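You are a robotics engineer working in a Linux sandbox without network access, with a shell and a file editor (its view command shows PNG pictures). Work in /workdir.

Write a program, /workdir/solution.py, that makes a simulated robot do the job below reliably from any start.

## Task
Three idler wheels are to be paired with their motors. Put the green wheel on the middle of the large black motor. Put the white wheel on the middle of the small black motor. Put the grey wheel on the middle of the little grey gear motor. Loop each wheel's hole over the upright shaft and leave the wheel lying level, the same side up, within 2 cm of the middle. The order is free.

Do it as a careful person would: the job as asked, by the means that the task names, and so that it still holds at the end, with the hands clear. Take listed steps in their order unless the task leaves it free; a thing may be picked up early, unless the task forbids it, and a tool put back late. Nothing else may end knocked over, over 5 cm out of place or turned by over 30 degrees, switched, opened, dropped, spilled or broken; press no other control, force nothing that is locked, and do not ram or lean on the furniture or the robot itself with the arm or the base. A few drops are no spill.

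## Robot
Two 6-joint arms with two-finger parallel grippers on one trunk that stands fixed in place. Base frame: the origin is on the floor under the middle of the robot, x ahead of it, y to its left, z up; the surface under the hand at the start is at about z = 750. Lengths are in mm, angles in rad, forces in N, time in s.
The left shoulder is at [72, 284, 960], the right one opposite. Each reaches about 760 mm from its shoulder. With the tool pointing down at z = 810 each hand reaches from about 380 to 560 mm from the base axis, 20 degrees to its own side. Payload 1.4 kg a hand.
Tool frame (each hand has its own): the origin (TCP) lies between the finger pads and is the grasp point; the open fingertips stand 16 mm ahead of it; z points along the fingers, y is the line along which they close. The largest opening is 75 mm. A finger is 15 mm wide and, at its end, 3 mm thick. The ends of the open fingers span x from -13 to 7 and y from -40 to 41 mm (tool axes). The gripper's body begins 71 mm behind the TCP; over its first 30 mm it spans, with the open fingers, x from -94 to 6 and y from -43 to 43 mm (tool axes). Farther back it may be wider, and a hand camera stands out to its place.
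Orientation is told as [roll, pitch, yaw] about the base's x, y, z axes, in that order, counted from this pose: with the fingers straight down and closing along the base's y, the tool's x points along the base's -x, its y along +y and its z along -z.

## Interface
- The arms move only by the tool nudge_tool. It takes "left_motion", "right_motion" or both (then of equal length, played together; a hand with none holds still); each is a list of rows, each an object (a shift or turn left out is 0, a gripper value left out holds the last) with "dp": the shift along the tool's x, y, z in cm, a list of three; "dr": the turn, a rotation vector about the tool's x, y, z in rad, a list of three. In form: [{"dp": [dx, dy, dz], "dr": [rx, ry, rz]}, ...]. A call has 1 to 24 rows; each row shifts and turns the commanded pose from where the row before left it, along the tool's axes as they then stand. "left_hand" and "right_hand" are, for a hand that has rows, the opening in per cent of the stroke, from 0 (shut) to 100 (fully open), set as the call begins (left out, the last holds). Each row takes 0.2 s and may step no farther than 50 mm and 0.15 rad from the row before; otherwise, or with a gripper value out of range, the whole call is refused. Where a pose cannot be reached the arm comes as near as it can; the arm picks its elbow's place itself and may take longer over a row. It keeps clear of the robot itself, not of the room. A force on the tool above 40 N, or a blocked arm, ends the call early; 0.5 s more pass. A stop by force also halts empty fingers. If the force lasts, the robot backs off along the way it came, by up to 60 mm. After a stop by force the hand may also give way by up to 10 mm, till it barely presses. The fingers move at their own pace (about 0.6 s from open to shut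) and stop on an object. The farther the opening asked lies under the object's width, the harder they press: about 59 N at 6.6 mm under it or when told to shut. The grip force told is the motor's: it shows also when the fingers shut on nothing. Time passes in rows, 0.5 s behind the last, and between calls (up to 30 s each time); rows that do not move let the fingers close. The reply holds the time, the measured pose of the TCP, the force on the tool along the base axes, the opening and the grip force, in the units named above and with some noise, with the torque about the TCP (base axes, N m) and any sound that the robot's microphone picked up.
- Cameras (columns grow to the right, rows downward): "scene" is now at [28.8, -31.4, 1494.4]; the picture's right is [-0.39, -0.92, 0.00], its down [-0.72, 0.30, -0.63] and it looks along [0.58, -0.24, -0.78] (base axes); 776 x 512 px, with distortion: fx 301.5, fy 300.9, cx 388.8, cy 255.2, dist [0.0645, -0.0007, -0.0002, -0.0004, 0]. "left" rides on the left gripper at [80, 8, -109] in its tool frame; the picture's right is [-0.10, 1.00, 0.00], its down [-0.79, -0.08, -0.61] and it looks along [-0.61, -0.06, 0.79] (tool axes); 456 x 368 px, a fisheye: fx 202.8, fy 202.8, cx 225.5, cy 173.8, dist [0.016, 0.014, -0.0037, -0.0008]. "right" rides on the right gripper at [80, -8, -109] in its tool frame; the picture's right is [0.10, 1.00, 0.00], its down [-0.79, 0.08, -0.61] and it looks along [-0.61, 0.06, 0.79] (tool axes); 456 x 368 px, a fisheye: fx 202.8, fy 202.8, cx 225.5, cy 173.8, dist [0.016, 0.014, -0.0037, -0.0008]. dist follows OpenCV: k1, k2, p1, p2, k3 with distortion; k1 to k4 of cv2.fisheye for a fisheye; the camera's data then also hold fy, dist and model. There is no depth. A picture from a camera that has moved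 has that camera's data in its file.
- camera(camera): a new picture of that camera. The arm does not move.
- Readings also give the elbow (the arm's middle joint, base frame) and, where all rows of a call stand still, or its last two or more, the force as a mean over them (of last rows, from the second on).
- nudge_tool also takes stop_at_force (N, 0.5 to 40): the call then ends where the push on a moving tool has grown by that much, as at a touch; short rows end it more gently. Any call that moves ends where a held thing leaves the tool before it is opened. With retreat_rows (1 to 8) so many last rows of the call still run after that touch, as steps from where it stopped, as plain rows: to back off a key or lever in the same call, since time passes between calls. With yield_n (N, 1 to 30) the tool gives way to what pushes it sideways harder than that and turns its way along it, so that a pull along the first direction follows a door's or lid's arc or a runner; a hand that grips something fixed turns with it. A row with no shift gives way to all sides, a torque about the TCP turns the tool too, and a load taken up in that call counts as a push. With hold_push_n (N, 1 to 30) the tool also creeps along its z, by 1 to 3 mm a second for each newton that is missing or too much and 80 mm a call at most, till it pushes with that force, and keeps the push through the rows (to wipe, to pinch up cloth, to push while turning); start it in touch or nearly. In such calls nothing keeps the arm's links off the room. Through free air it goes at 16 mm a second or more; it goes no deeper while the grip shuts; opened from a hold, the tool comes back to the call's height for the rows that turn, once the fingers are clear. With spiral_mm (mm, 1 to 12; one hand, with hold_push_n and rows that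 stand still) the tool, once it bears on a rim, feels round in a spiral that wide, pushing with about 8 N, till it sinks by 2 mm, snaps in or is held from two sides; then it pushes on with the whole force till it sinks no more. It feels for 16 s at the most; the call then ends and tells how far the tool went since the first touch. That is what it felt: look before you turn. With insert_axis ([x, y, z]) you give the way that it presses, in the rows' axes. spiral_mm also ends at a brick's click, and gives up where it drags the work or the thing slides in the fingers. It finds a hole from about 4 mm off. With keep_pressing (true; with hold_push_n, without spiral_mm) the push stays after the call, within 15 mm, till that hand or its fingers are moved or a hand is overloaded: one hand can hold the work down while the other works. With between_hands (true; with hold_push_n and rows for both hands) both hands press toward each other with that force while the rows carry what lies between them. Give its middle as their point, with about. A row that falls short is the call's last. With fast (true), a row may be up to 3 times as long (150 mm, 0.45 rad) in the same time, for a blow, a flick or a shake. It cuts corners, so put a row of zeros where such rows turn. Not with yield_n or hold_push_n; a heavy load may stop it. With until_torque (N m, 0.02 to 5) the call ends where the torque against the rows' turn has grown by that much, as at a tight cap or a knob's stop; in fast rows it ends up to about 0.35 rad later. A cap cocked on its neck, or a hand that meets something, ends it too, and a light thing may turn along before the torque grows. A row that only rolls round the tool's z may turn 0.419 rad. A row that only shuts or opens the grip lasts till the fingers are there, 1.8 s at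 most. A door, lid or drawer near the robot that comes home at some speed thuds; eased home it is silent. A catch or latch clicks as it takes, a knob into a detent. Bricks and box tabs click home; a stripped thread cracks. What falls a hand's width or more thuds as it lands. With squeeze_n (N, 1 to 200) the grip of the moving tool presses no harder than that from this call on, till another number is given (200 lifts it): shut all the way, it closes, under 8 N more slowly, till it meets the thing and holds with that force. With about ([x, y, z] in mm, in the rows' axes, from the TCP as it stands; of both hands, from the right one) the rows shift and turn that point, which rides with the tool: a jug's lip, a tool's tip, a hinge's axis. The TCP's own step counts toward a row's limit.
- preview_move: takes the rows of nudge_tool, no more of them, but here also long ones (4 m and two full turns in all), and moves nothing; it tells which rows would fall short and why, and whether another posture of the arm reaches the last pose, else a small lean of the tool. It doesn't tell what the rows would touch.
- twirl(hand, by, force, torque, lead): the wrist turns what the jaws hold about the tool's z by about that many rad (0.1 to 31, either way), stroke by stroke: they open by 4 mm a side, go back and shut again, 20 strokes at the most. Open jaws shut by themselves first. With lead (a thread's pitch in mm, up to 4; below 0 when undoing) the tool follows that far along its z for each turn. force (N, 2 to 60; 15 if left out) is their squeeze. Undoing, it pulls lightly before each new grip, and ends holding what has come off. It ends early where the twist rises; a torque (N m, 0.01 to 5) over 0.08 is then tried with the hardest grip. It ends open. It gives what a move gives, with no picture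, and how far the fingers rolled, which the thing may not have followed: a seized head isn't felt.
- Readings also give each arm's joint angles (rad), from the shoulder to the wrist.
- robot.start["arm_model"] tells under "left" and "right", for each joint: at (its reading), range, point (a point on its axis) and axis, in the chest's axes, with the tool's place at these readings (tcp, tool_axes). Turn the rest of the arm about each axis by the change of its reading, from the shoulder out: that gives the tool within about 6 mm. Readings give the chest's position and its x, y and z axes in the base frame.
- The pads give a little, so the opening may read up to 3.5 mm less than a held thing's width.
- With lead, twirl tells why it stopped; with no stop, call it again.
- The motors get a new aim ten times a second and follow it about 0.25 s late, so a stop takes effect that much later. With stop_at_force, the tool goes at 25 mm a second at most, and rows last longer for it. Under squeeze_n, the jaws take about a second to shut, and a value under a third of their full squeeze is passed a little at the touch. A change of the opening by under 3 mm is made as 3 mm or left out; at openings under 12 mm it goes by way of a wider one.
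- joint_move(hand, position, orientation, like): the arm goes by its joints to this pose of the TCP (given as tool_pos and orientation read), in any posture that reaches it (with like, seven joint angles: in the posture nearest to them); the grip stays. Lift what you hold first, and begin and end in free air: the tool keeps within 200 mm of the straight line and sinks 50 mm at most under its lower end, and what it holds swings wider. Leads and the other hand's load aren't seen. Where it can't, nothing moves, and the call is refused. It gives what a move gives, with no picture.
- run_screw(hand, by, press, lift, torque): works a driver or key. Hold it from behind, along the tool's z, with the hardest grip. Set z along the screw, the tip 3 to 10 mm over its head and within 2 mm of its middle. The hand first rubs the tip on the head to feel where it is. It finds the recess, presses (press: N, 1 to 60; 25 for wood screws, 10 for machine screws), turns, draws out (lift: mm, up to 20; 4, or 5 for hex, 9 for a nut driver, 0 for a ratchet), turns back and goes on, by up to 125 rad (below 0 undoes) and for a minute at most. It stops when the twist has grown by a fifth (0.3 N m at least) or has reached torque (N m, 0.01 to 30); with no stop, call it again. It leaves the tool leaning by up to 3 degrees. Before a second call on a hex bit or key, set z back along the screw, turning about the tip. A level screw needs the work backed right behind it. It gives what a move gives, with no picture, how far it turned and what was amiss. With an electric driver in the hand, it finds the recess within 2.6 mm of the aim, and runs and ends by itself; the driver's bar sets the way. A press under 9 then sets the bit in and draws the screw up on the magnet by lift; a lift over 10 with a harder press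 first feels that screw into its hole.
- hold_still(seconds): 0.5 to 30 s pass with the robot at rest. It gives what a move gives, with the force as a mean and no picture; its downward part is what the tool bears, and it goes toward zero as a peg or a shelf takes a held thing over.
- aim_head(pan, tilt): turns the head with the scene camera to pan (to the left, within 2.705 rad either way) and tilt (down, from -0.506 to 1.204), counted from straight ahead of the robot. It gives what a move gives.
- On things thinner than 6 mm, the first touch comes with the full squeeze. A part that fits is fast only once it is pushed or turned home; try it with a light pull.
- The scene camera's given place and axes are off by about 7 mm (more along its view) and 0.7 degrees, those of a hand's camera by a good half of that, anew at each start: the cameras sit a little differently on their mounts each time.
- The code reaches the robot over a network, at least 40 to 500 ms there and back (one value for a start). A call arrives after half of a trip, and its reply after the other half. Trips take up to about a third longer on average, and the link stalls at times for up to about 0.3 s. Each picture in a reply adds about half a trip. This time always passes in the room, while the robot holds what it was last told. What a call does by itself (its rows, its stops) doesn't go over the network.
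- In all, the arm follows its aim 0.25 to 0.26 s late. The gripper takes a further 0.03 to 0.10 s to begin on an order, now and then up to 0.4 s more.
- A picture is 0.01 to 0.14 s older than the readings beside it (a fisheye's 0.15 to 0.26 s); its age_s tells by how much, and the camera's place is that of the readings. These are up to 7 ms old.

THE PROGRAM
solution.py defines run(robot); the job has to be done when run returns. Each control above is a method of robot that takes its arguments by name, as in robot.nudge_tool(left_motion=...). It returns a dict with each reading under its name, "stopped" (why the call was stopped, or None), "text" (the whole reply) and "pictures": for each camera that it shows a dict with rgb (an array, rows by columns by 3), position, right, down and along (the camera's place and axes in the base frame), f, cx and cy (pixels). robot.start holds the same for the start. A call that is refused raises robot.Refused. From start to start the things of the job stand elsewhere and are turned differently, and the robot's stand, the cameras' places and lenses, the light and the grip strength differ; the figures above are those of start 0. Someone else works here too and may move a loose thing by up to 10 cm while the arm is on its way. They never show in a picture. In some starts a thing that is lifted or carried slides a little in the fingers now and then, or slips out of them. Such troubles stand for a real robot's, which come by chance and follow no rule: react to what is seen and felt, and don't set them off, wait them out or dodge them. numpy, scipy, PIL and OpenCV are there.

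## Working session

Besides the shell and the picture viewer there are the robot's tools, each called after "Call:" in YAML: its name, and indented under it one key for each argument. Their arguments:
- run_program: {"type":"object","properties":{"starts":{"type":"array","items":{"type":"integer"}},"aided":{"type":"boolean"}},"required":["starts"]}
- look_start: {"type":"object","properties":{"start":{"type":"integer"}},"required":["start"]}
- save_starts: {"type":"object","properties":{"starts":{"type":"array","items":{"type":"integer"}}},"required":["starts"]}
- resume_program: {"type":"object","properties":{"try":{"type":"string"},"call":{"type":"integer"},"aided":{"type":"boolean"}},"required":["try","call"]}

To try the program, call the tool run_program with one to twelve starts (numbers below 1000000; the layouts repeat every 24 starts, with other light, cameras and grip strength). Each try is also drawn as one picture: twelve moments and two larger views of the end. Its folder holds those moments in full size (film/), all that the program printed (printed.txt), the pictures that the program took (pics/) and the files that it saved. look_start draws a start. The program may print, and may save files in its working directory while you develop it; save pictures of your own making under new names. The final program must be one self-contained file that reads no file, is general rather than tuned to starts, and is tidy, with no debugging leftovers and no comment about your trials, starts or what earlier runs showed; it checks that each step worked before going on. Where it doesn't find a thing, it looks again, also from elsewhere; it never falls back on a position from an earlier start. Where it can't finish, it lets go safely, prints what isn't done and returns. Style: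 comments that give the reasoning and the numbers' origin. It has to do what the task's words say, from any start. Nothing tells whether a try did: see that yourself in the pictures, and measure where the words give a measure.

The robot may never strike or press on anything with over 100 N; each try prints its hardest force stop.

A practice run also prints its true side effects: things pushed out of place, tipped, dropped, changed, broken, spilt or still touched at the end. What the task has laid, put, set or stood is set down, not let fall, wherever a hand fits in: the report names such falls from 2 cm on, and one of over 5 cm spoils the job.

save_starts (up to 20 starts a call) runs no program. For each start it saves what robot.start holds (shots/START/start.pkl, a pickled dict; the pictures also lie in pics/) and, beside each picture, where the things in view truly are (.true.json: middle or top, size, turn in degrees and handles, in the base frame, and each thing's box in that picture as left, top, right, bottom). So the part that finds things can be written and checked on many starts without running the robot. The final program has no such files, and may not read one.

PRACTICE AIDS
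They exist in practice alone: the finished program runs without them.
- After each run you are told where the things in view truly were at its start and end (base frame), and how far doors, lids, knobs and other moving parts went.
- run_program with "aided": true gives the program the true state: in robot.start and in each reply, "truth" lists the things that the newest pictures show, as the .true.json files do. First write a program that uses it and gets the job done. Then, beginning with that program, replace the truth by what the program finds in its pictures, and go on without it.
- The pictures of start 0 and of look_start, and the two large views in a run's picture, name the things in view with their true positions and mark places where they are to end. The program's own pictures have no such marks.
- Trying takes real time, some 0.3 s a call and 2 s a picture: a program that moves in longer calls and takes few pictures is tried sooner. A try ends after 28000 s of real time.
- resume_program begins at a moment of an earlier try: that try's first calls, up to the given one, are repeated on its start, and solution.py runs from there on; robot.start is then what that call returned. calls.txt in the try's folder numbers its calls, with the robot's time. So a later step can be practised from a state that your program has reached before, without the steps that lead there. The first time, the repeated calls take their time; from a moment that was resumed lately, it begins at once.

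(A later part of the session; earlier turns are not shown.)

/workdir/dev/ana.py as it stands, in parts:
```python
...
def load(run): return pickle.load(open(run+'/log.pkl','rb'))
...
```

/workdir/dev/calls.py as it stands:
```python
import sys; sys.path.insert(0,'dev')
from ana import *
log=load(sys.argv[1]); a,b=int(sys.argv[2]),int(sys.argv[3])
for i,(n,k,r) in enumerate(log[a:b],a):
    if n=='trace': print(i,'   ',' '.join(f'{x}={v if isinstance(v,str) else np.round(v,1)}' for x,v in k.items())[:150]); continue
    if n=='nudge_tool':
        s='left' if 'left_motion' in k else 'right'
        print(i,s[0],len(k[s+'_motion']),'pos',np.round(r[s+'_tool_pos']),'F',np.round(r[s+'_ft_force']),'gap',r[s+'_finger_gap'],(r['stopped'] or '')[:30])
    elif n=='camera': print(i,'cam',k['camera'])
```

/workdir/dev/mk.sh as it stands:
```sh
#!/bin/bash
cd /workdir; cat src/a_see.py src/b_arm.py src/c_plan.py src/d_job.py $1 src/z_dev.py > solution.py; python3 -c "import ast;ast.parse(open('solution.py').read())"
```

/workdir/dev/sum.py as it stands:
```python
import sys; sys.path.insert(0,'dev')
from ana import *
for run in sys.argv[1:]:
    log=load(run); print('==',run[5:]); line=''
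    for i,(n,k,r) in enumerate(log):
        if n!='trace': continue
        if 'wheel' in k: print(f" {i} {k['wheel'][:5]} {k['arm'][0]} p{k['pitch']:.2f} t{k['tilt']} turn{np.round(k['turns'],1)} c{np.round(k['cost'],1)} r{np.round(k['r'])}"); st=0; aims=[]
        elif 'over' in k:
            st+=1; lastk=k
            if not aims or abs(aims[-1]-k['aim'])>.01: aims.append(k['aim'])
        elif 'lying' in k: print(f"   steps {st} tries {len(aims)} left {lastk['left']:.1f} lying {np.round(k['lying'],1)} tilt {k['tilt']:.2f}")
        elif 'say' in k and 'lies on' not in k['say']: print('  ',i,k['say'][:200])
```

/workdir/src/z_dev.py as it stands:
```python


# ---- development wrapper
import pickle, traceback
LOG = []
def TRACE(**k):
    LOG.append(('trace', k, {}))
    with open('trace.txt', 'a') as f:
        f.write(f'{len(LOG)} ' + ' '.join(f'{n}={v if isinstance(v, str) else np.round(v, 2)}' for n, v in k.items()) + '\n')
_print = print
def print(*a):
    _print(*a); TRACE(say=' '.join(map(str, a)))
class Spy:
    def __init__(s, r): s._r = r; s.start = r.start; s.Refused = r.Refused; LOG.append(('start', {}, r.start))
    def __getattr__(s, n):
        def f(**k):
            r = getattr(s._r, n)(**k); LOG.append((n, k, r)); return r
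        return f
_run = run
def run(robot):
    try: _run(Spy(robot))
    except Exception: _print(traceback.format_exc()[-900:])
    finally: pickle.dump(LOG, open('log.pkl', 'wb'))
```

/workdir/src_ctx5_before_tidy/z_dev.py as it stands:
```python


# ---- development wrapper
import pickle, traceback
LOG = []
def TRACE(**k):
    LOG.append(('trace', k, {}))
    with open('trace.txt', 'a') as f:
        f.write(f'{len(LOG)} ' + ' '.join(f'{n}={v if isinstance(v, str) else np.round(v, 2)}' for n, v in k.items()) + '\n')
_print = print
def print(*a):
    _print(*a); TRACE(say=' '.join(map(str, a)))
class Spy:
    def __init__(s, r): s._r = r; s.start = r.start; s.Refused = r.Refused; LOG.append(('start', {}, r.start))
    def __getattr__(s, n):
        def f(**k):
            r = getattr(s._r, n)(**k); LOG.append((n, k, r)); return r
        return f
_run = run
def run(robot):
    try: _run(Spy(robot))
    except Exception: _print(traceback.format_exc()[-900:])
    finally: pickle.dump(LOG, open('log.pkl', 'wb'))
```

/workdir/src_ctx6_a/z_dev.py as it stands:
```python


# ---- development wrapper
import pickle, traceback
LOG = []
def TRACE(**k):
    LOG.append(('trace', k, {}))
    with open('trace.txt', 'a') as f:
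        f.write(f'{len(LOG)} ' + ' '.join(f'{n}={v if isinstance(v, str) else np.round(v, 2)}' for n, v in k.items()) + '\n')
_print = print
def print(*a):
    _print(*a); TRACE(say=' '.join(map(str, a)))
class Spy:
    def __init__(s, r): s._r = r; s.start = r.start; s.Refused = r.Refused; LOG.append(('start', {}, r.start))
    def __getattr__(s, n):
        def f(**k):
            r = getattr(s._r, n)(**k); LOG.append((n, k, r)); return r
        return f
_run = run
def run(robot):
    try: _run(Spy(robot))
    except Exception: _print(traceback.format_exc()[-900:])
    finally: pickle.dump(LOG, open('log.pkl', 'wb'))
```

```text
truly, at the start (base frame, mm): green idler wheel middle [614.0, -263.0, 756.0], turned -139.0 degrees; large stepper motor middle [348.0, -209.0, 775.0], turned -98.0 degrees; white idler wheel middle [338.0, 19.0, 756.0], turned -169.0 degrees; small stepper motor marked x middle [576.0, 31.0, 770.0], turned -8.0 degrees; grey idler wheel middle [609.0, 125.0, 756.0], turned -114.0 degrees; small gear motor middle [491.0, 43.0, 763.0], turned 11.0 degrees; tight bore of the white idler wheel middle [338.0, 19.0, 758.0], slid to 0.0 (shut 0.0, open 5.0); gear motor shaft middle [490.0, 45.0, 783.0], turned to 0.0 degrees (shut 0.0, open 360.0); black cable clip middle [405.0, -54.0, 755.0], turned 63.0 degrees; boom upper link middle [512.0, -489.0, 987.0], turned to -0.0 degrees (shut 0.0, open 20.0); boom forearm middle [517.0, -458.0, 1056.0], turned to 0.0 degrees (shut 0.0, open 25.0); bottle cap middle [310.0, -750.0, 966.0], turned 90.0 degrees; boom signal wire middle [535.0, -383.0, 980.0]; brown prototype board middle [420.0, -112.0, 752.0], turned 59.0 degrees; boom servo wire middle [547.0, -388.0, 966.0]; water bottle middle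 [310.0, -750.0, 854.0], turned 90.0 degrees
truly, at the end (base frame, mm): green idler wheel middle [350.0, -203.0, 807.0], turned -67.0 degrees; large stepper motor middle [348.0, -209.0, 775.0], turned -98.0 degrees; white idler wheel middle [572.0, 31.0, 796.0], turned 161.0 degrees; small stepper motor marked x middle [576.0, 31.0, 770.0], turned -8.0 degrees; grey idler wheel middle [490.0, 45.0, 779.0], turned -113.0 degrees; small gear motor middle [490.0, 43.0, 763.0], turned 11.0 degrees; bottle cap middle [310.0, -750.0, 966.0], turned 90.0 degrees; boom upper link middle [512.0, -489.0, 987.0], turned to -0.0 degrees (shut 0.0, open 20.0); boom forearm middle [517.0, -458.0, 1056.0], turned to 0.0 degrees (shut 0.0, open 25.0); water bottle middle [310.0, -750.0, 854.0], turned 90.0 degrees; large stepper motor shaft middle [349.0, -205.0, 809.0], turned to -0.0 degrees (shut 0.0, open 360.0); boom signal wire middle [535.0, -383.0, 980.0]; tight bore of the green idler wheel middle [350.0, -203.0, 809.0], slid to 0.0 (shut 0.0, open 5.0); boom servo wire middle [547.0, -388.0, 966.0]; boom turntable middle [557.0, -399.0, 852.0], turned to -0.0 degrees (shut 0.0, open 20.0); boom video cable middle [581.0, -394.0, 980.0]
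truly, parts that move: tight bore of the white idler wheel slides from 0 (shut) to 5 (open) mm: 0 at the start, 0 to 0 on the way, 0 at the end; gear motor shaft turns from 0 (shut) to 360 (open) degrees: 0 at the start, 0 to 0 on the way, -0 at the end; boom upper link turns from 0 (shut) to 20 (open) degrees: -0 at the start, -0 to -0 on the way, -0 at the end; boom forearm turns from 0 (shut) to 25 (open) degrees: 0 at the start, 0 to 0 on the way, 0 at the end; large stepper motor shaft turns from 0 (shut) to 360 (open) degrees: 0 at the start, 0 to 0 on the way, -0 at the end; boom turntable turns from 0 (shut) to 20 (open) degrees: -0 at the start, -0 to -0 on the way, -0 at the end; press ram slides from 0 (shut) to 34 (open) mm: 0 at the start, 0 to 0 on the way, 0 at the end; tight bore of the grey idler wheel slides from 0 (shut) to 5 (open) mm: 0 at the start, 0 to 0 on the way, 0 at the end
The grey wheel lies on the gear motor.
The white wheel lies on the small motor.
The green wheel lies on the large motor.

start 207: the program ran to its end; ended at 284 s after 212 calls; force stops 0; side effects: none; picture: runs/023_start207/film.png
truly, at the start (base frame, mm): green idler wheel middle [553.0, -107.0, 756.0], turned 118.0 degrees; large stepper motor middle [424.0, -255.0, 775.0], turned -44.0 degrees; white idler wheel middle [405.0, 181.0, 756.0], turned 67.0 degrees; small stepper motor marked x middle [689.0, 30.0, 770.0], turned 95.0 degrees; grey idler wheel middle [570.0, 282.0, 756.0], turned 118.0 degrees; small gear motor middle [632.0, 156.0, 763.0], turned -104.0 degrees; tight bore of the white idler wheel middle [405.0, 181.0, 758.0], slid to 0.0 (shut 0.0, open 5.0); large stepper motor shaft middle [421.0, -252.0, 809.0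], turned to 0.0 degrees (shut 0.0, open 360.0); boom upper link middle [562.0, -539.0, 987.0], turned to -0.0 degrees (shut 0.0, open 20.0); boom forearm middle [567.0, -508.0, 1056.0], turned to 0.0 degrees (shut 0.0, open 25.0); boom signal wire middle [585.0, -433.0, 980.0]; boom servo wire middle [597.0, -438.0, 966.0]; black cable clip middle [384.0, -20.0, 755.0], turned 63.0 degrees; boom video cable middle [631.0, -444.0, 980.0]; boom turntable middle [607.0, -449.0, 852.0], turned to -0.0 degrees (shut 0.0, open 20.0); gear motor shaft middle [634.0, 155.0, 783.0], turned to 0.0 degrees (shut 0.0, open 360.0)
truly, at the end (base frame, mm): green idler wheel middle [421.0, -253.0, 807.0], turned 106.0 degrees; large stepper motor middle [424.0, -255.0, 775.0], turned -44.0 degrees; white idler wheel middle [692.0, 25.0, 796.0], turned 62.0 degrees; small stepper motor marked x middle [689.0, 30.0, 770.0], turned 95.0 degrees; grey idler wheel middle [638.0, 153.0, 779.0], turned 105.0 degrees; small gear motor middle [636.0, 154.0, 763.0], turned -104.0 degrees; tight bore of the green idler wheel middle [421.0, -253.0, 809.0], slid to 0.0 (shut 0.0, open 5.0); large stepper motor shaft middle [421.0, -252.0, 809.0], turned to 0.0 degrees (shut 0.0, open 360.0); boom upper link middle [562.0, -539.0, 987.0], turned to -0.0 degrees (shut 0.0, open 20.0); boom forearm middle [567.0, -508.0, 1056.0], turned to 0.0 degrees (shut 0.0, open 25.0); boom signal wire middle [585.0, -433.0, 980.0]; boom servo wire middle [597.0, -438.0, 966.0]; water bottle middle [360.0, -800.0, 854.0], turned 90.0 degrees; boom turntable middle [607.0, -449.0, 852.0], turned to -0.0 degrees (shut 0.0, open 20.0); boom video cable middle [631.0, -444.0, 980.0]; yellow motor strap middle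 [398.0, -154.0, 752.0], turned 63.0 degrees
truly, parts that move: tight bore of the white idler wheel slides from 0 (shut) to 5 (open) mm: 0 at the start, 0 to 0 on the way, 0 at the end; large stepper motor shaft turns from 0 (shut) to 360 (open) degrees: 0 at the start, 0 to 0 on the way, 0 at the end; boom upper link turns from 0 (shut) to 20 (open) degrees: -0 at the start, -0 to -0 on the way, -0 at the end; boom forearm turns from 0 (shut) to 25 (open) degrees: 0 at the start, 0 to 0 on the way, 0 at the end; boom turntable turns from 0 (shut) to 20 (open) degrees: -0 at the start, -0 to -0 on the way, -0 at the end; gear motor shaft turns from 0 (shut) to 360 (open) degrees: 0 at the start, 0 to 0 on the way, 0 at the end; camera head turns from 0 (shut) to 40 (open) degrees: 0 at the start, 0 to 0 on the way, 0 at the end; lens focus ring turns from 0 (shut) to 120 (open) degrees: 0 at the start, 0 to 0 on the way, 0 at the end
The green wheel lies on the large motor.
The grey wheel lies on the gear motor.
The white wheel lies on the small motor.

start 208: the program ran to its end; ended at 194 s after 177 calls; force stops 0; side effects: none; picture: runs/023_start208/film.png
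truly, at the start (base frame, mm): green idler wheel middle [416.0, -204.0, 756.0], turned 3.0 degrees; large stepper motor middle [268.0, -122.0, 775.0], turned 129.0 degrees; white idler wheel middle [309.0, 15.0, 756.0], turned -6.0 degrees; small stepper motor marked x middle [544.0, -180.0, 770.0], turned 121.0 degrees; grey idler wheel middle [403.0, 243.0, 756.0], turned 130.0 degrees; small gear motor middle [645.0, 104.0, 763.0], turned 30.0 degrees; tight bore of the green idler wheel middle [416.0, -204.0, 758.0], slid to 0.0 (shut 0.0, open 5.0); yellow motor strap middle [348.0, -191.0, 752.0], turned 63.0 degrees; large stepper motor shaft middle [271.0, -126.0, 809.0], turned to 0.0 degrees (shut 0.0, open 360.0); tight bore of the grey idler wheel middle [403.0, 243.0, 758.0], slid to 0.0 (shut 0.0, open 5.0); brown prototype board middle [350.0, -115.0, 752.0], turned 59.0 degrees; black cable clip middle [334.0, -57.0, 755.0], turned 63.0 degrees; tight bore of the white idler wheel middle [309.0, 15.0, 758.0], slid to 0.0 (shut 0.0, open 5.0); boom signal wire middle [535.0, -433.0, 980.0]; boom servo wire middle [547.0, -438.0, 966.0]; boom turntable middle [557.0, -449.0, 852.0], turned to -0.0 degrees (shut 0.0, open 20.0)
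truly, at the end (base frame, mm): green idler wheel middle [270.0, -128.0, 807.0], turned 57.0 degrees; large stepper motor middle [268.0, -122.0, 775.0], turned 129.0 degrees; white idler wheel middle [544.0, -185.0, 796.0], turned -59.0 degrees; small stepper motor marked x middle [544.0, -180.0, 770.0], turned 121.0 degrees; grey idler wheel middle [645.0, 105.0, 779.0], turned 119.0 degrees; small gear motor middle [646.0, 104.0, 763.0], turned 30.0 degrees; boom upper link middle [512.0, -539.0, 987.0], turned to -0.0 degrees (shut 0.0, open 20.0); boom forearm middle [517.0, -508.0, 1056.0], turned to 0.0 degrees (shut 0.0, open 25.0); boom signal wire middle [535.0, -433.0, 980.0]; boom servo wire middle [547.0, -438.0, 966.0]; water bottle middle [310.0, -800.0, 854.0], turned 90.0 degrees; boom turntable middle [557.0, -449.0, 852.0], turned to -0.0 degrees (shut 0.0, open 20.0); boom video cable middle [581.0, -444.0, 980.0]; tight bore of the green idler wheel middle [270.0, -128.0, 809.0], slid to 0.0 (shut 0.0, open 5.0); yellow motor strap middle [348.0, -191.0, 752.0], turned 63.0 degrees; large stepper motor shaft middle [271.0, -126.0, 809.0], turned to -0.0 degrees (shut 0.0, open 360.0)
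truly, parts that move: tight bore of the green idler wheel slides from 0 (shut) to 5 (open) mm: 0 at the start, 0 to 0 on the way, 0 at the end; large stepper motor shaft turns from 0 (shut) to 360 (open) degrees: 0 at the start, 0 to 0 on the way, -0 at the end; tight bore of the grey idler wheel slides from 0 (shut) to 5 (open) mm: 0 at the start, 0 to 0 on the way, 0 at the end; tight bore of the white idler wheel slides from 0 (shut) to 5 (open) mm: 0 at the start, 0 to 0 on the way, 0 at the end; boom turntable turns from 0 (shut) to 20 (open) degrees: -0 at the start, -0 to -0 on the way, -0 at the end; boom upper link turns from 0 (shut) to 20 (open) degrees: -0 at the start, -0 to -0 on the way, -0 at the end; boom forearm turns from 0 (shut) to 25 (open) degrees: 0 at the start, 0 to 0 on the way, 0 at the end; shaft of the small stepper motor marked x turns from 0 (shut) to 360 (open) degrees: 0 at the start, 0 to 0 on the way, 0 at the end
The green wheel lies on the large motor.
The grey wheel lies on the gear motor.
The white wheel lies on the small motor.

start 209: the program ran to its end; ended at 238 s after 169 calls; force stops 0; side effects: none; picture: runs/023_start209/film.png
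truly, at the start (base frame, mm): green idler wheel middle [555.0, -325.0, 756.0], turned -85.0 degrees; large stepper motor middle [380.0, -389.0, 775.0], turned -42.0 degrees; white idler wheel middle [455.0, -71.0, 756.0], turned -91.0 degrees; small stepper motor marked x middle [563.0, -184.0, 770.0], turned -26.0 degrees; grey idler wheel middle [422.0, 47.0, 756.0], turned -21.0 degrees; small gear motor middle [628.0, 37.0, 763.0], turned -63.0 degrees; large stepper motor shaft middle [377.0, -386.0, 809.0], turned to 0.0 degrees (shut 0.0, open 360.0); yellow motor strap middle [348.0, -302.0, 752.0], turned 63.0 degrees; boom signal wire middle [535.0, -433.0, 980.0]; brown prototype board middle [350.0, -226.0, 752.0], turned 59.0 degrees; boom servo wire middle [547.0, -438.0, 966.0]; boom turntable middle [557.0, -449.0, 852.0], turned to -0.0 degrees (shut 0.0, open 20.0); black cable clip middle [334.0, -168.0, 755.0], turned 63.0 degrees; boom video cable middle [581.0, -444.0, 980.0]; boom upper link middle [512.0, -539.0, 987.0], turned to -0.0 degrees (shut 0.0, open 20.0); boom forearm middle [517.0, -508.0, 1056.0], turned to 0.0 degrees (shut 0.0, open 25.0)
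truly, at the end (base frame, mm): green idler wheel middle [377.0, -386.0, 807.0], turned -54.0 degrees; large stepper motor middle [380.0, -389.0, 775.0], turned -42.0 degrees; white idler wheel middle [559.0, -182.0, 796.0], turned -108.0 degrees; small stepper motor marked x middle [563.0, -184.0, 770.0], turned -26.0 degrees; grey idler wheel middle [630.0, 37.0, 779.0], turned -11.0 degrees; small gear motor middle [628.0, 37.0, 763.0], turned -63.0 degrees; tight bore of the green idler wheel middle [377.0, -386.0, 809.0], slid to 0.0 (shut 0.0, open 5.0); large stepper motor shaft middle [377.0, -386.0, 809.0], turned to 0.0 degrees (shut 0.0, open 360.0); boom upper link middle [512.0, -539.0, 987.0], turned to -0.0 degrees (shut 0.0, open 20.0); yellow motor strap middle [348.0, -302.0, 752.0], turned 63.0 degrees; boom forearm middle [517.0, -508.0, 1056.0], turned to 0.0 degrees (shut 0.0, open 25.0); boom signal wire middle [535.0, -433.0, 980.0]; boom servo wire middle [547.0, -438.0, 966.0]; brown prototype board middle [350.0, -226.0, 752.0], turned 59.0 degrees; boom turntable middle [557.0, -449.0, 852.0], turned to -0.0 degrees (shut 0.0, open 20.0); boom video cable middle [581.0, -444.0, 980.0]
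truly, parts that move: large stepper motor shaft turns from 0 (shut) to 360 (open) degrees: 0 at the start, 0 to 0 on the way, 0 at the end; boom turntable turns from 0 (shut) to 20 (open) degrees: -0 at the start, -0 to -0 on the way, -0 at the end; boom upper link turns from 0 (shut) to 20 (open) degrees: -0 at the start, -0 to -0 on the way, -0 at the end; boom forearm turns from 0 (shut) to 25 (open) degrees: 0 at the start, 0 to 0 on the way, 0 at the end; tight bore of the grey idler wheel slides from 0 (shut) to 5 (open) mm: 0 at the start, 0 to 0 on the way, 0 at the end; gear motor shaft turns from 0 (shut) to 360 (open) degrees: 0 at the start, 0 to 0 on the way, 0 at the end; lens focus ring turns from 0 (shut) to 120 (open) degrees: 0 at the start, 0 to 0 on the way, 0 at the end; tight bore of the white idler wheel slides from 0 (shut) to 5 (open) mm: 0 at the start, 0 to 0 on the way, 0 at the end
The white wheel lies on the small motor.
The grey wheel lies on the gear motor.
The green wheel lies on the large motor.

start 210: the program ran to its end; ended at 238 s after 186 calls; force stops 0; side effects: none; picture: runs/023_start210/film.png
truly, at the start (base frame, mm): green idler wheel middle [611.0, -6.0, 756.0], turned -125.0 degrees; large stepper motor middle [416.0, -147.0, 775.0], turned -72.0 degrees; white idler wheel middle [378.0, 145.0, 756.0], turned 74.0 degrees; small stepper motor marked x middle [722.0, 68.0, 770.0], turned 2.0 degrees; grey idler wheel middle [355.0, 279.0, 756.0], turned 176.0 degrees; small gear motor middle [709.0, 177.0, 763.0], turned -86.0 degrees; tight bore of the white idler wheel middle [378.0, 145.0, 758.0], slid to 0.0 (shut 0.0, open 5.0); tight bore of the grey idler wheel middle [355.0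, 279.0, 758.0], slid to 0.0 (shut 0.0, open 5.0); black cable clip middle [384.0, 72.0, 755.0], turned 63.0 degrees; large stepper motor shaft middle [415.0, -143.0, 809.0], turned to 0.0 degrees (shut 0.0, open 360.0); brown prototype board middle [400.0, 14.0, 752.0], turned 59.0 degrees; yellow motor strap middle [398.0, -62.0, 752.0], turned 63.0 degrees; gear motor shaft middle [711.0, 178.0, 783.0], turned to 0.0 degrees (shut 0.0, open 360.0); press lever middle [666.0, 480.0, 1031.0], turned to -0.0 degrees (shut 0.0, open 125.0); boom signal wire middle [585.0, -383.0, 980.0]
truly, at the end (base frame, mm): green idler wheel middle [416.0, -142.0, 807.0], turned -129.0 degrees; large stepper motor middle [416.0, -147.0, 775.0], turned -72.0 degrees; white idler wheel middle [719.0, 68.0, 796.0], turned 96.0 degrees; small stepper motor marked x middle [722.0, 68.0, 770.0], turned 2.0 degrees; grey idler wheel middle [713.0, 176.0, 779.0], turned -175.0 degrees; small gear motor middle [711.0, 177.0, 763.0], turned -87.0 degrees; water bottle middle [360.0, -750.0, 854.0], turned 90.0 degrees; boom upper link middle [562.0, -489.0, 987.0], turned to -0.0 degrees (shut 0.0, open 20.0); boom forearm middle [567.0, -458.0, 1056.0], turned to 0.0 degrees (shut 0.0, open 25.0); boom signal wire middle [585.0, -383.0, 980.0]; boom servo wire middle [597.0, -388.0, 966.0]; large stepper motor shaft middle [415.0, -143.0, 809.0], turned to -0.0 degrees (shut 0.0, open 360.0); tight bore of the green idler wheel middle [416.0, -142.0, 809.0], slid to 0.0 (shut 0.0, open 5.0); boom turntable middle [607.0, -399.0, 852.0], turned to -0.0 degrees (shut 0.0, open 20.0); boom video cable middle [631.0, -394.0, 980.0]; black base cable middle [598.0, -485.0, 781.0]
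truly, parts that move: tight bore of the white idler wheel slides from 0 (shut) to 5 (open) mm: 0 at the start, 0 to 0 on the way, 0 at the end; tight bore of the grey idler wheel slides from 0 (shut) to 5 (open) mm: 0 at the start, 0 to 0 on the way, 0 at the end; large stepper motor shaft turns from 0 (shut) to 360 (open) degrees: 0 at the start, 0 to 0 on the way, -0 at the end; gear motor shaft turns from 0 (shut) to 360 (open) degrees: 0 at the start, 0 to 0 on the way, 0 at the end; press lever turns from 0 (shut) to 125 (open) degrees: -0 at the start, -0 to -0 on the way, -0 at the end; boom upper link turns from 0 (shut) to 20 (open) degrees: -0 at the start, -0 to -0 on the way, -0 at the end; boom forearm turns from 0 (shut) to 25 (open) degrees: 0 at the start, 0 to 0 on the way, 0 at the end; boom turntable turns from 0 (shut) to 20 (open) degrees: -0 at the start, -0 to -0 on the way, -0 at the end
The green wheel lies on the large motor.
The grey wheel lies on the gear motor.
The white wheel lies on the small motor.

start 211: the program ran to its end; ended at 193 s after 183 calls; force stops 0; side effects: none; picture: runs/023_start211/film.png
truly, at the start (base frame, mm): green idler wheel middle [552.0, 133.0, 756.0], turned 38.0 degrees; large stepper motor middle [356.0, -34.0, 775.0], turned -166.0 degrees; white idler wheel middle [345.0, 258.0, 756.0], turned 73.0 degrees; small stepper motor marked x middle [531.0, 258.0, 770.0], turned 113.0 degrees; grey idler wheel middle [432.0, 361.0, 756.0], turned -69.0 degrees; small gear motor middle [622.0, 271.0, 763.0], turned 4.0 degrees; tight bore of the white idler wheel middle [345.0, 258.0, 758.0], slid to 0.0 (shut 0.0, open 5.0); boom upper link middle [512.0, -439.0, 987.0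], turned to -0.0 degrees (shut 0.0, open 20.0); boom signal wire middle [535.0, -333.0, 980.0]; boom servo wire middle [547.0, -338.0, 966.0]; boom forearm middle [517.0, -408.0, 1056.0], turned to 0.0 degrees (shut 0.0, open 25.0); black cable clip middle [334.0, 179.0, 755.0], turned 63.0 degrees; boom turntable middle [557.0, -349.0, 852.0], turned to -0.0 degrees (shut 0.0, open 20.0); short grey cable middle [555.0, -411.0, 812.0]; boom video cable middle [581.0, -344.0, 980.0]; gear motor shaft middle [622.0, 273.0, 783.0], turned to 0.0 degrees (shut 0.0, open 360.0)
truly, at the end (base frame, mm): green idler wheel middle [359.0, -32.0, 807.0], turned -4.0 degrees; large stepper motor middle [356.0, -34.0, 775.0], turned -166.0 degrees; white idler wheel middle [532.0, 254.0, 796.0], turned 76.0 degrees; small stepper motor marked x middle [531.0, 258.0, 770.0], turned 113.0 degrees; grey idler wheel middle [623.0, 272.0, 779.0], turned -38.0 degrees; small gear motor middle [622.0, 271.0, 763.0], turned 4.0 degrees; water bottle middle [310.0, -700.0, 854.0], turned 90.0 degrees; boom upper link middle [512.0, -439.0, 987.0], turned to -0.0 degrees (shut 0.0, open 20.0); boom forearm middle [517.0, -408.0, 1056.0], turned to 0.0 degrees (shut 0.0, open 25.0); boom signal wire middle [535.0, -333.0, 980.0]; boom servo wire middle [547.0, -338.0, 966.0]; black cable clip middle [334.0, 179.0, 755.0], turned 63.0 degrees; boom turntable middle [557.0, -349.0, 852.0], turned to -0.0 degrees (shut 0.0, open 20.0); red link wire middle [567.0, -492.0, 822.0]; black base cable middle [548.0, -435.0, 781.0]; boom video cable middle [581.0, -344.0, 980.0]
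truly, parts that move: tight bore of the white idler wheel slides from 0 (shut) to 5 (open) mm: 0 at the start, 0 to 0 on the way, 0 at the end; boom upper link turns from 0 (shut) to 20 (open) degrees: -0 at the start, -0 to -0 on the way, -0 at the end; boom forearm turns from 0 (shut) to 25 (open) degrees: 0 at the start, 0 to 0 on the way, 0 at the end; boom turntable turns from 0 (shut) to 20 (open) degrees: -0 at the start, -0 to -0 on the way, -0 at the end; gear motor shaft turns from 0 (shut) to 360 (open) degrees: 0 at the start, 0 to 0 on the way, 0 at the end; tight bore of the grey idler wheel slides from 0 (shut) to 5 (open) mm: 0 at the start, 0 to 0 on the way, 0 at the end; large stepper motor shaft turns from 0 (shut) to 360 (open) degrees: 0 at the start, 0 to 0 on the way, -0 at the end; shaft of the small stepper motor marked x turns from 0 (shut) to 360 (open) degrees: 0 at the start, 0 to 0 on the way, 0 at the end
The white wheel lies on the small motor.
The green wheel lies on the large motor.
The grey wheel lies on the gear motor.
```

```bash
cd /workdir && ls runs/023_start204; cut -c1-170 runs/023_start204/calls.txt | sed -n 1,45p; ls runs/023_start204/pics | grep png | head -20 | tr '\n' ' '
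```

```text
calls.txt
film
film.png
pics
printed.txt
solution.py
1 1.0 s nudge_tool
2 2.2 s nudge_tool
3 7.1 s nudge_tool
4 10.4 s nudge_tool
5 11.8 s aim_head
6 13.0 s hold_still
7 13.2 s camera
8 19.3 s preview_move
9 19.5 s preview_move
10 23.4 s nudge_tool
11 25.1 s nudge_tool
12 25.3 s camera
13 25.7 s camera
14 29.1 s nudge_tool
15 29.3 s camera
16 30.9 s nudge_tool
17 31.1 s camera
18 32.7 s nudge_tool
19 32.9 s camera
20 34.6 s nudge_tool
21 34.8 s camera
22 36.2 s nudge_tool
23 36.4 s camera
24 37.9 s nudge_tool
25 38.0 s camera
26 39.5 s nudge_tool
27 39.6 s camera
28 41.1 s nudge_tool
29 41.3 s camera
30 43.3 s nudge_tool
31 44.4 s nudge_tool
32 45.7 s nudge_tool
33 47.4 s nudge_tool
34 48.9 s nudge_tool
35 50.0 s nudge_tool
36 54.1 s nudge_tool
37 55.3 s aim_head
38 56.5 s hold_still
39 56.6 s camera
40 63.2 s preview_move
41 63.4 s preview_move
42 67.7 s nudge_tool
43 69.4 s nudge_tool
44 69.6 s camera
45 70.0 s camera
000_left.png 000_right.png 000_scene.png 009_scene.png 016_right.png 017_scene.png 019_right.png 022_right.png 024_right.png 026_right.png 029_right.png 031_right.png 033_right.png 035_right.png 048_scene.png 055_right.png 056_scene.png 058_right.png 061_right.png 063_right.png 
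```

```bash
cd /workdir && python3 - <<'E'
import cv2,numpy as np,json
d='runs/023_start204/pics/'
ims=[cv2.imread(d+f'{n:03d}_right.png')[70:330,90:370] for n in(19,22,24,26,29,31,33,35)]
ims=[cv2.resize(i,None,fx=1.3,fy=1.3) for i in ims]
cv2.imwrite('dev/m1.png',np.vstack([np.hstack(ims[:4]),np.hstack(ims[4:])]))
for n in(19,22,24,26,29,31,33,35): print(n,json.load(open(d+f'{n:03d}_right.json'))['position'])
E
```

```text
19 [380.6, -237.2, 858.9]
22 [388.0, -237.6, 832.4]
24 [383.0, -237.6, 814.1]
26 [384.1, -236.7, 812.4]
29 [385.2, -236.4, 813.6]
31 [386.0, -236.2, 814.1]
33 [386.1, -235.9, 814.1]
35 [386.4, -235.5, 813.9]
```

View /workdir/dev/m1.png

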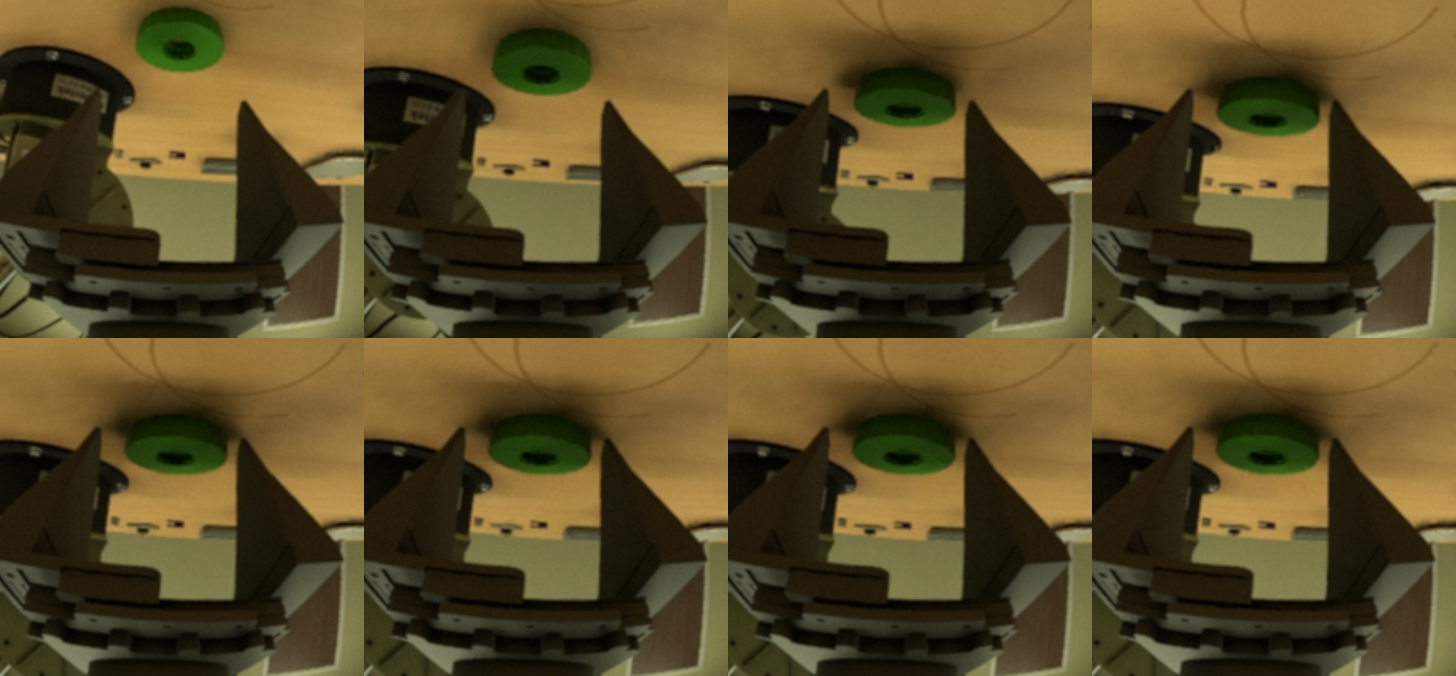

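```bash
cd /workdir && cp solution.py final_v1.py && dev/mk.sh
```

```text
(no output)
```

Call:
run_program:
  starts: [203,204]
  aided: true

```text
start 203: the program ran to its end; ended at 245 s after 205 calls; force stops 0; side effects: none; picture: runs/024_start203/film.png
truly, at the start (base frame, mm): green idler wheel middle [609.0, -34.0, 756.0], turned -102.0 degrees; large stepper motor middle [399.0, -129.0, 775.0], turned 53.0 degrees; white idler wheel middle [385.0, 292.0, 756.0], turned 32.0 degrees; small stepper motor marked x middle [691.0, -3.0, 770.0], turned -26.0 degrees; grey idler wheel middle [581.0, 367.0, 756.0], turned -26.0 degrees; small gear motor middle [603.0, 180.0, 763.0], turned -29.0 degrees; tight bore of the white idler wheel middle [385.0, 292.0, 758.0], slid to 0.0 (shut 0.0, open 5.0); black cable clip middle [384.0, 82.0, 755.0], turned 63.0 degrees; brown prototype board middle [400.0, 23.0, 752.0], turned 59.0 degrees; boom signal wire middle [585.0, -433.0, 980.0]; boom upper link middle [562.0, -539.0, 987.0], turned to -0.0 degrees (shut 0.0, open 20.0); boom forearm middle [567.0, -508.0, 1056.0], turned to 0.0 degrees (shut 0.0, open 25.0); boom servo wire middle [597.0, -438.0, 966.0]; gear motor shaft middle [604.0, 182.0, 783.0], turned to 0.0 degrees (shut 0.0, open 360.0); yellow motor strap middle [398.0, -53.0, 752.0], turned 63.0 degrees; boom turntable middle [607.0, -449.0, 852.0], turned to -0.0 degrees (shut 0.0, open 20.0)
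truly, at the end (base frame, mm): green idler wheel middle [394.0, -134.0, 807.0], turned -123.0 degrees; large stepper motor middle [399.0, -129.0, 775.0], turned 53.0 degrees; white idler wheel middle [685.0, 2.0, 796.0], turned 6.0 degrees; small stepper motor marked x middle [691.0, -3.0, 770.0], turned -26.0 degrees; grey idler wheel middle [607.0, 180.0, 779.0], turned -45.0 degrees; small gear motor middle [606.0, 179.0, 763.0], turned -29.0 degrees; boom upper link middle [562.0, -539.0, 987.0], turned to -0.0 degrees (shut 0.0, open 20.0); boom forearm middle [567.0, -508.0, 1056.0], turned to 0.0 degrees (shut 0.0, open 25.0); boom signal wire middle [585.0, -433.0, 980.0]; water bottle middle [360.0, -800.0, 854.0], turned 90.0 degrees; boom servo wire middle [597.0, -438.0, 966.0]; tight bore of the green idler wheel middle [394.0, -134.0, 809.0], slid to 0.0 (shut 0.0, open 5.0); large stepper motor shaft middle [396.0, -133.0, 809.0], turned to 0.0 degrees (shut 0.0, open 360.0); boom turntable middle [607.0, -449.0, 852.0], turned to -0.0 degrees (shut 0.0, open 20.0); boom video cable middle [631.0, -444.0, 980.0]
truly, parts that move: tight bore of the white idler wheel slides from 0 (shut) to 5 (open) mm: 0 at the start, 0 to 0 on the way, 0 at the end; boom upper link turns from 0 (shut) to 20 (open) degrees: -0 at the start, -0 to -0 on the way, -0 at the end; boom forearm turns from 0 (shut) to 25 (open) degrees: 0 at the start, 0 to 0 on the way, 0 at the end; gear motor shaft turns from 0 (shut) to 360 (open) degrees: 0 at the start, 0 to 0 on the way, -0 at the end; boom turntable turns from 0 (shut) to 20 (open) degrees: -0 at the start, -0 to -0 on the way, -0 at the end; large stepper motor shaft turns from 0 (shut) to 360 (open) degrees: 0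 at the start, 0 to 0 on the way, 0 at the end; camera head turns from 0 (shut) to 40 (open) degrees: 0 at the start, 0 to 0 on the way, 0 at the end; lens focus ring turns from 0 (shut) to 120 (open) degrees: 0 at the start, 0 to 0 on the way, 0 at the end
Setback: the green wheel is not where it just was.
The green wheel lies on the large motor.
The white wheel lies on the small motor.
The grey wheel lies on the gear motor.

start 204: the program ran to its end; ended at 300 s after 224 calls; force stops 0; side effects: none; picture: runs/024_start204/film.png
truly, at the start (base frame, mm): green idler wheel middle [524.0, -244.0, 756.0], turned -161.0 degrees; large stepper motor middle [399.0, -362.0, 775.0], turned -17.0 degrees; white idler wheel middle [368.0, 49.0, 756.0], turned 36.0 degrees; small stepper motor marked x middle [740.0, -133.0, 770.0], turned -64.0 degrees; grey idler wheel middle [472.0, 81.0, 756.0], turned 142.0 degrees; small gear motor middle [589.0, -29.0, 763.0], turned 99.0 degrees; tight bore of the white idler wheel middle [368.0, 49.0, 758.0], slid to 0.0 (shut 0.0, open 5.0); tight bore of the grey idler wheel middle [472.0, 81.0, 758.0], slid to 0.0 (shut 0.0, open 5.0); large stepper motor shaft middle [395.0, -361.0, 809.0], turned to 0.0 degrees (shut 0.0, open 360.0); yellow motor strap middle [398.0, -262.0, 752.0], turned 63.0 degrees; brown prototype board middle [400.0, -186.0, 752.0], turned 59.0 degrees; black cable clip middle [384.0, -128.0, 755.0], turned 63.0 degrees; boom signal wire middle [585.0, -333.0, 980.0]; boom servo wire middle [597.0, -338.0, 966.0]; boom forearm middle [567.0, -408.0, 1056.0], turned to 0.0 degrees (shut 0.0, open 25.0); gear motor shaft middle [587.0, -30.0, 783.0], turned to 0.0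 degrees (shut 0.0, open 360.0)
truly, at the end (base frame, mm): green idler wheel middle [394.0, -361.0, 807.0], turned -135.0 degrees; large stepper motor middle [399.0, -362.0, 775.0], turned -17.0 degrees; white idler wheel middle [735.0, -128.0, 796.0], turned -8.0 degrees; small stepper motor marked x middle [740.0, -133.0, 770.0], turned -64.0 degrees; grey idler wheel middle [587.0, -29.0, 779.0], turned 111.0 degrees; small gear motor middle [589.0, -29.0, 763.0], turned 99.0 degrees; tight bore of the green idler wheel middle [394.0, -361.0, 809.0], slid to 0.0 (shut 0.0, open 5.0); large stepper motor shaft middle [395.0, -361.0, 809.0], turned to 0.0 degrees (shut 0.0, open 360.0); water bottle middle [360.0, -700.0, 854.0], turned 90.0 degrees; boom upper link middle [562.0, -439.0, 987.0], turned to -0.0 degrees (shut 0.0, open 20.0); yellow motor strap middle [398.0, -262.0, 752.0], turned 63.0 degrees; boom forearm middle [567.0, -408.0, 1056.0], turned to 0.0 degrees (shut 0.0, open 25.0); boom signal wire middle [585.0, -333.0, 980.0]; brown prototype board middle [400.0, -186.0, 752.0], turned 59.0 degrees; boom servo wire middle [597.0, -338.0, 966.0]; boom turntable middle [607.0, -349.0, 852.0], turned to -0.0 degrees (shut 0.0, open 20.0)
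truly, parts that move: tight bore of the white idler wheel slides from 0 (shut) to 5 (open) mm: 0 at the start, 0 to 0 on the way, 0 at the end; tight bore of the grey idler wheel slides from 0 (shut) to 5 (open) mm: 0 at the start, 0 to 0 on the way, 0 at the end; large stepper motor shaft turns from 0 (shut) to 360 (open) degrees: 0 at the start, 0 to 0 on the way, 0 at the end; boom forearm turns from 0 (shut) to 25 (open) degrees: 0 at the start, 0 to 0 on the way, 0 at the end; gear motor shaft turns from 0 (shut) to 360 (open) degrees: 0 at the start, 0 to 0 on the way, -0 at the end; boom upper link turns from 0 (shut) to 20 (open) degrees: -0 at the start, -0 to -0 on the way, -0 at the end; boom turntable turns from 0 (shut) to 20 (open) degrees: -0 at the start, -0 to -0 on the way, -0 at the end; tight bore of the green idler wheel slides from 0 (shut) to 5 (open) mm: 0 at the start, 0 to 0 on the way, 0 at the end
Setback: the fingers did not get round the green wheel.
The green wheel lies on the large motor.
The grey wheel lies on the gear motor.
Setback: the white wheel is not where it just was.
The white wheel lies on the small motor.
```

```bash
cd /workdir && cp final_v1.py solution.py; python3 dev/sum.py runs/024*; python3 dev/calls.py runs/024_start204 8 42 | grep -v " cam "; python3 dev/calls.py runs/024_start203 8 30 | grep -v " cam "
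```

```text
== 024_start203
 8 green r p0.56 t0.0 turn[0. 0.] c[0. 0.] r[590. 361.]
   15 Setback: the green wheel is not where it just was.
 28 green r p0.40 t0.0 turn[0.3 0. ] c[0.2 0.3] r[538. 361.]
   steps 10 tries 1 left -0.9 lying [-2.1  0.3 -0.1] tilt 0.01
 117 white l p0.80 t0.08 turn[0. 0.] c[0.5 2.4] r[315. 677.]
   steps 7 tries 1 left 4.1 lying [1.9 3.  1.1] tilt 0.01
 193 grey  l p0.80 t0.0 turn[0. 0.] c[5.4 0.3] r[511. 541.]
   steps 17 tries 1 left 0.9 lying [ 0.  -0.2  1.1] tilt 0.02
== 024_start204
 10 green r p0.64 t0.0 turn[-0.2  0. ] c[0.1 0. ] r[488. 359.]
   39 Setback: the fingers did not get round the green wheel.
 52 green r p0.56 t0.0 turn[-0.8  0. ] c[1.1 0. ] r[487. 359.]
   steps 8 tries 1 left -0.1 lying [0.8 1.7 0.9] tilt 0.02
 133 grey  r p0.80 t0.0 turn[0.2 0. ] c[0.6 0.7] r[575. 615.]
   steps 10 tries 1 left 0.6 lying [ 1.6 -2.   1.4] tilt 0.02
 222 white r p0.80 t0.26 turn[0.2 0. ] c[ 0.6 17.6] r[476. 723.]
   229 Setback: the white wheel is not where it just was.
 243 white r p0.80 t0.26 turn[0.2 0. ] c[ 0.6 18.7] r[522. 725.]
   steps 8 tries 1 left 4.3 lying [-1.2  3.8  1.1] tilt 0.01
10     wheel=green wheel arm=right pitch=0.6 turns=[-0.2  0. ] tilt=0.0 cost=[0.1 0. ] r=[487.8 359.2]
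11 r 16 pos [ 379. -254.  894.] F [ 0. -1.  3.] gap 75.1 
12 r 5 pos [ 493. -241.  877.] F [-5. -0. -1.] gap 75.1 
15 r 4 pos [ 507. -245.  813.] F [-4.  0.  1.] gap 75.1 
17     pick=[-3.6 -0.1 48.4]
18 r 4 pos [ 517. -246.  789.] F [-0.  0.  2.] gap 75.1 
20     pick=[ 6.1  0.7 24.3]
21 r 4 pos [ 511. -246.  770.] F [0. 1. 3.] gap 75.1 
23     pick=[-8.6 -3.2  5.5]
24 r 4 pos [ 511. -245.  764.] F [-7. -1.  5.] gap 74.7 
26     pick=[-9.2 -2.8 -0.7]
27 r 3 pos [ 512. -244.  764.] F [-10.  -2.   7.] gap 74.7 
29     pick=[-8.8 -2.7 -1. ]
30 r 3 pos [ 534. -240.  768.] F [-2.  0.  3.] gap 75.1 
32     pick=[8.9 1.6 2.3]
33 r 3 pos [ 533. -242.  767.] F [-1. -1.  2.] gap 75.1 
35     pick=[12.2  0.7  1.5]
36 r 4 pos [ 527. -241.  764.] F [ 3. -0. -0.] gap 74.7 
38     pick=[ 6.5  0.8 -1.5]
39     say=Setback: the fingers did not get round the green wheel.
40 r 6 pos [ 513. -242.  811.] F [ 0. -0. -2.] gap 75.1 
41 r 2 pos [ 513. -242.  824.] F [-0. -1. -3.] gap 75.1 
8     wheel=green wheel arm=right pitch=0.6 turns=[0. 0.] tilt=0.0 cost=[0. 0.] r=[589.8 360.7]
9 r 17 pos [ 350. -157.  892.] F [-3. -1.  2.] gap 74.9 
10 r 8 pos [546. -59. 880.] F [-6. -4. -1.] gap 74.9 
13 r 5 pos [606. -34. 823.] F [1. 2. 1.] gap 74.9 
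15     say=Setback: the green wheel is not where it just was.
16 r 3 pos [568. -54. 869.] F [8. 4. 0.] gap 74.9 
17 r 2 pos [565. -54. 869.] F [-1. -1. -2.] gap 74.9 
18 r 2 pos [568. -54. 878.] F [-1. -0. -2.] gap 74.9 
19 r 8 pos [ 352. -159.  883.] F [ 5.  3. -1.] gap 74.9 
20 r 5 pos [ 348. -161.  924.] F [ 0. -2. -4.] gap 74.9 
21 r 2 pos [ 349. -160.  930.] F [ 0. -1. -2.] gap 74.9 
22 r 17 pos [ 197. -471.  980.] F [-1.  2. -2.] gap 74.9 
28     wheel=green wheel arm=right pitch=0.4 turns=[0.3 0. ] tilt=0.0 cost=[0.2 0.3] r=[538.2 360.6]
29 r 17 pos [ 350. -160.  896.] F [ 0. -1.  2.] gap 74.9 
```

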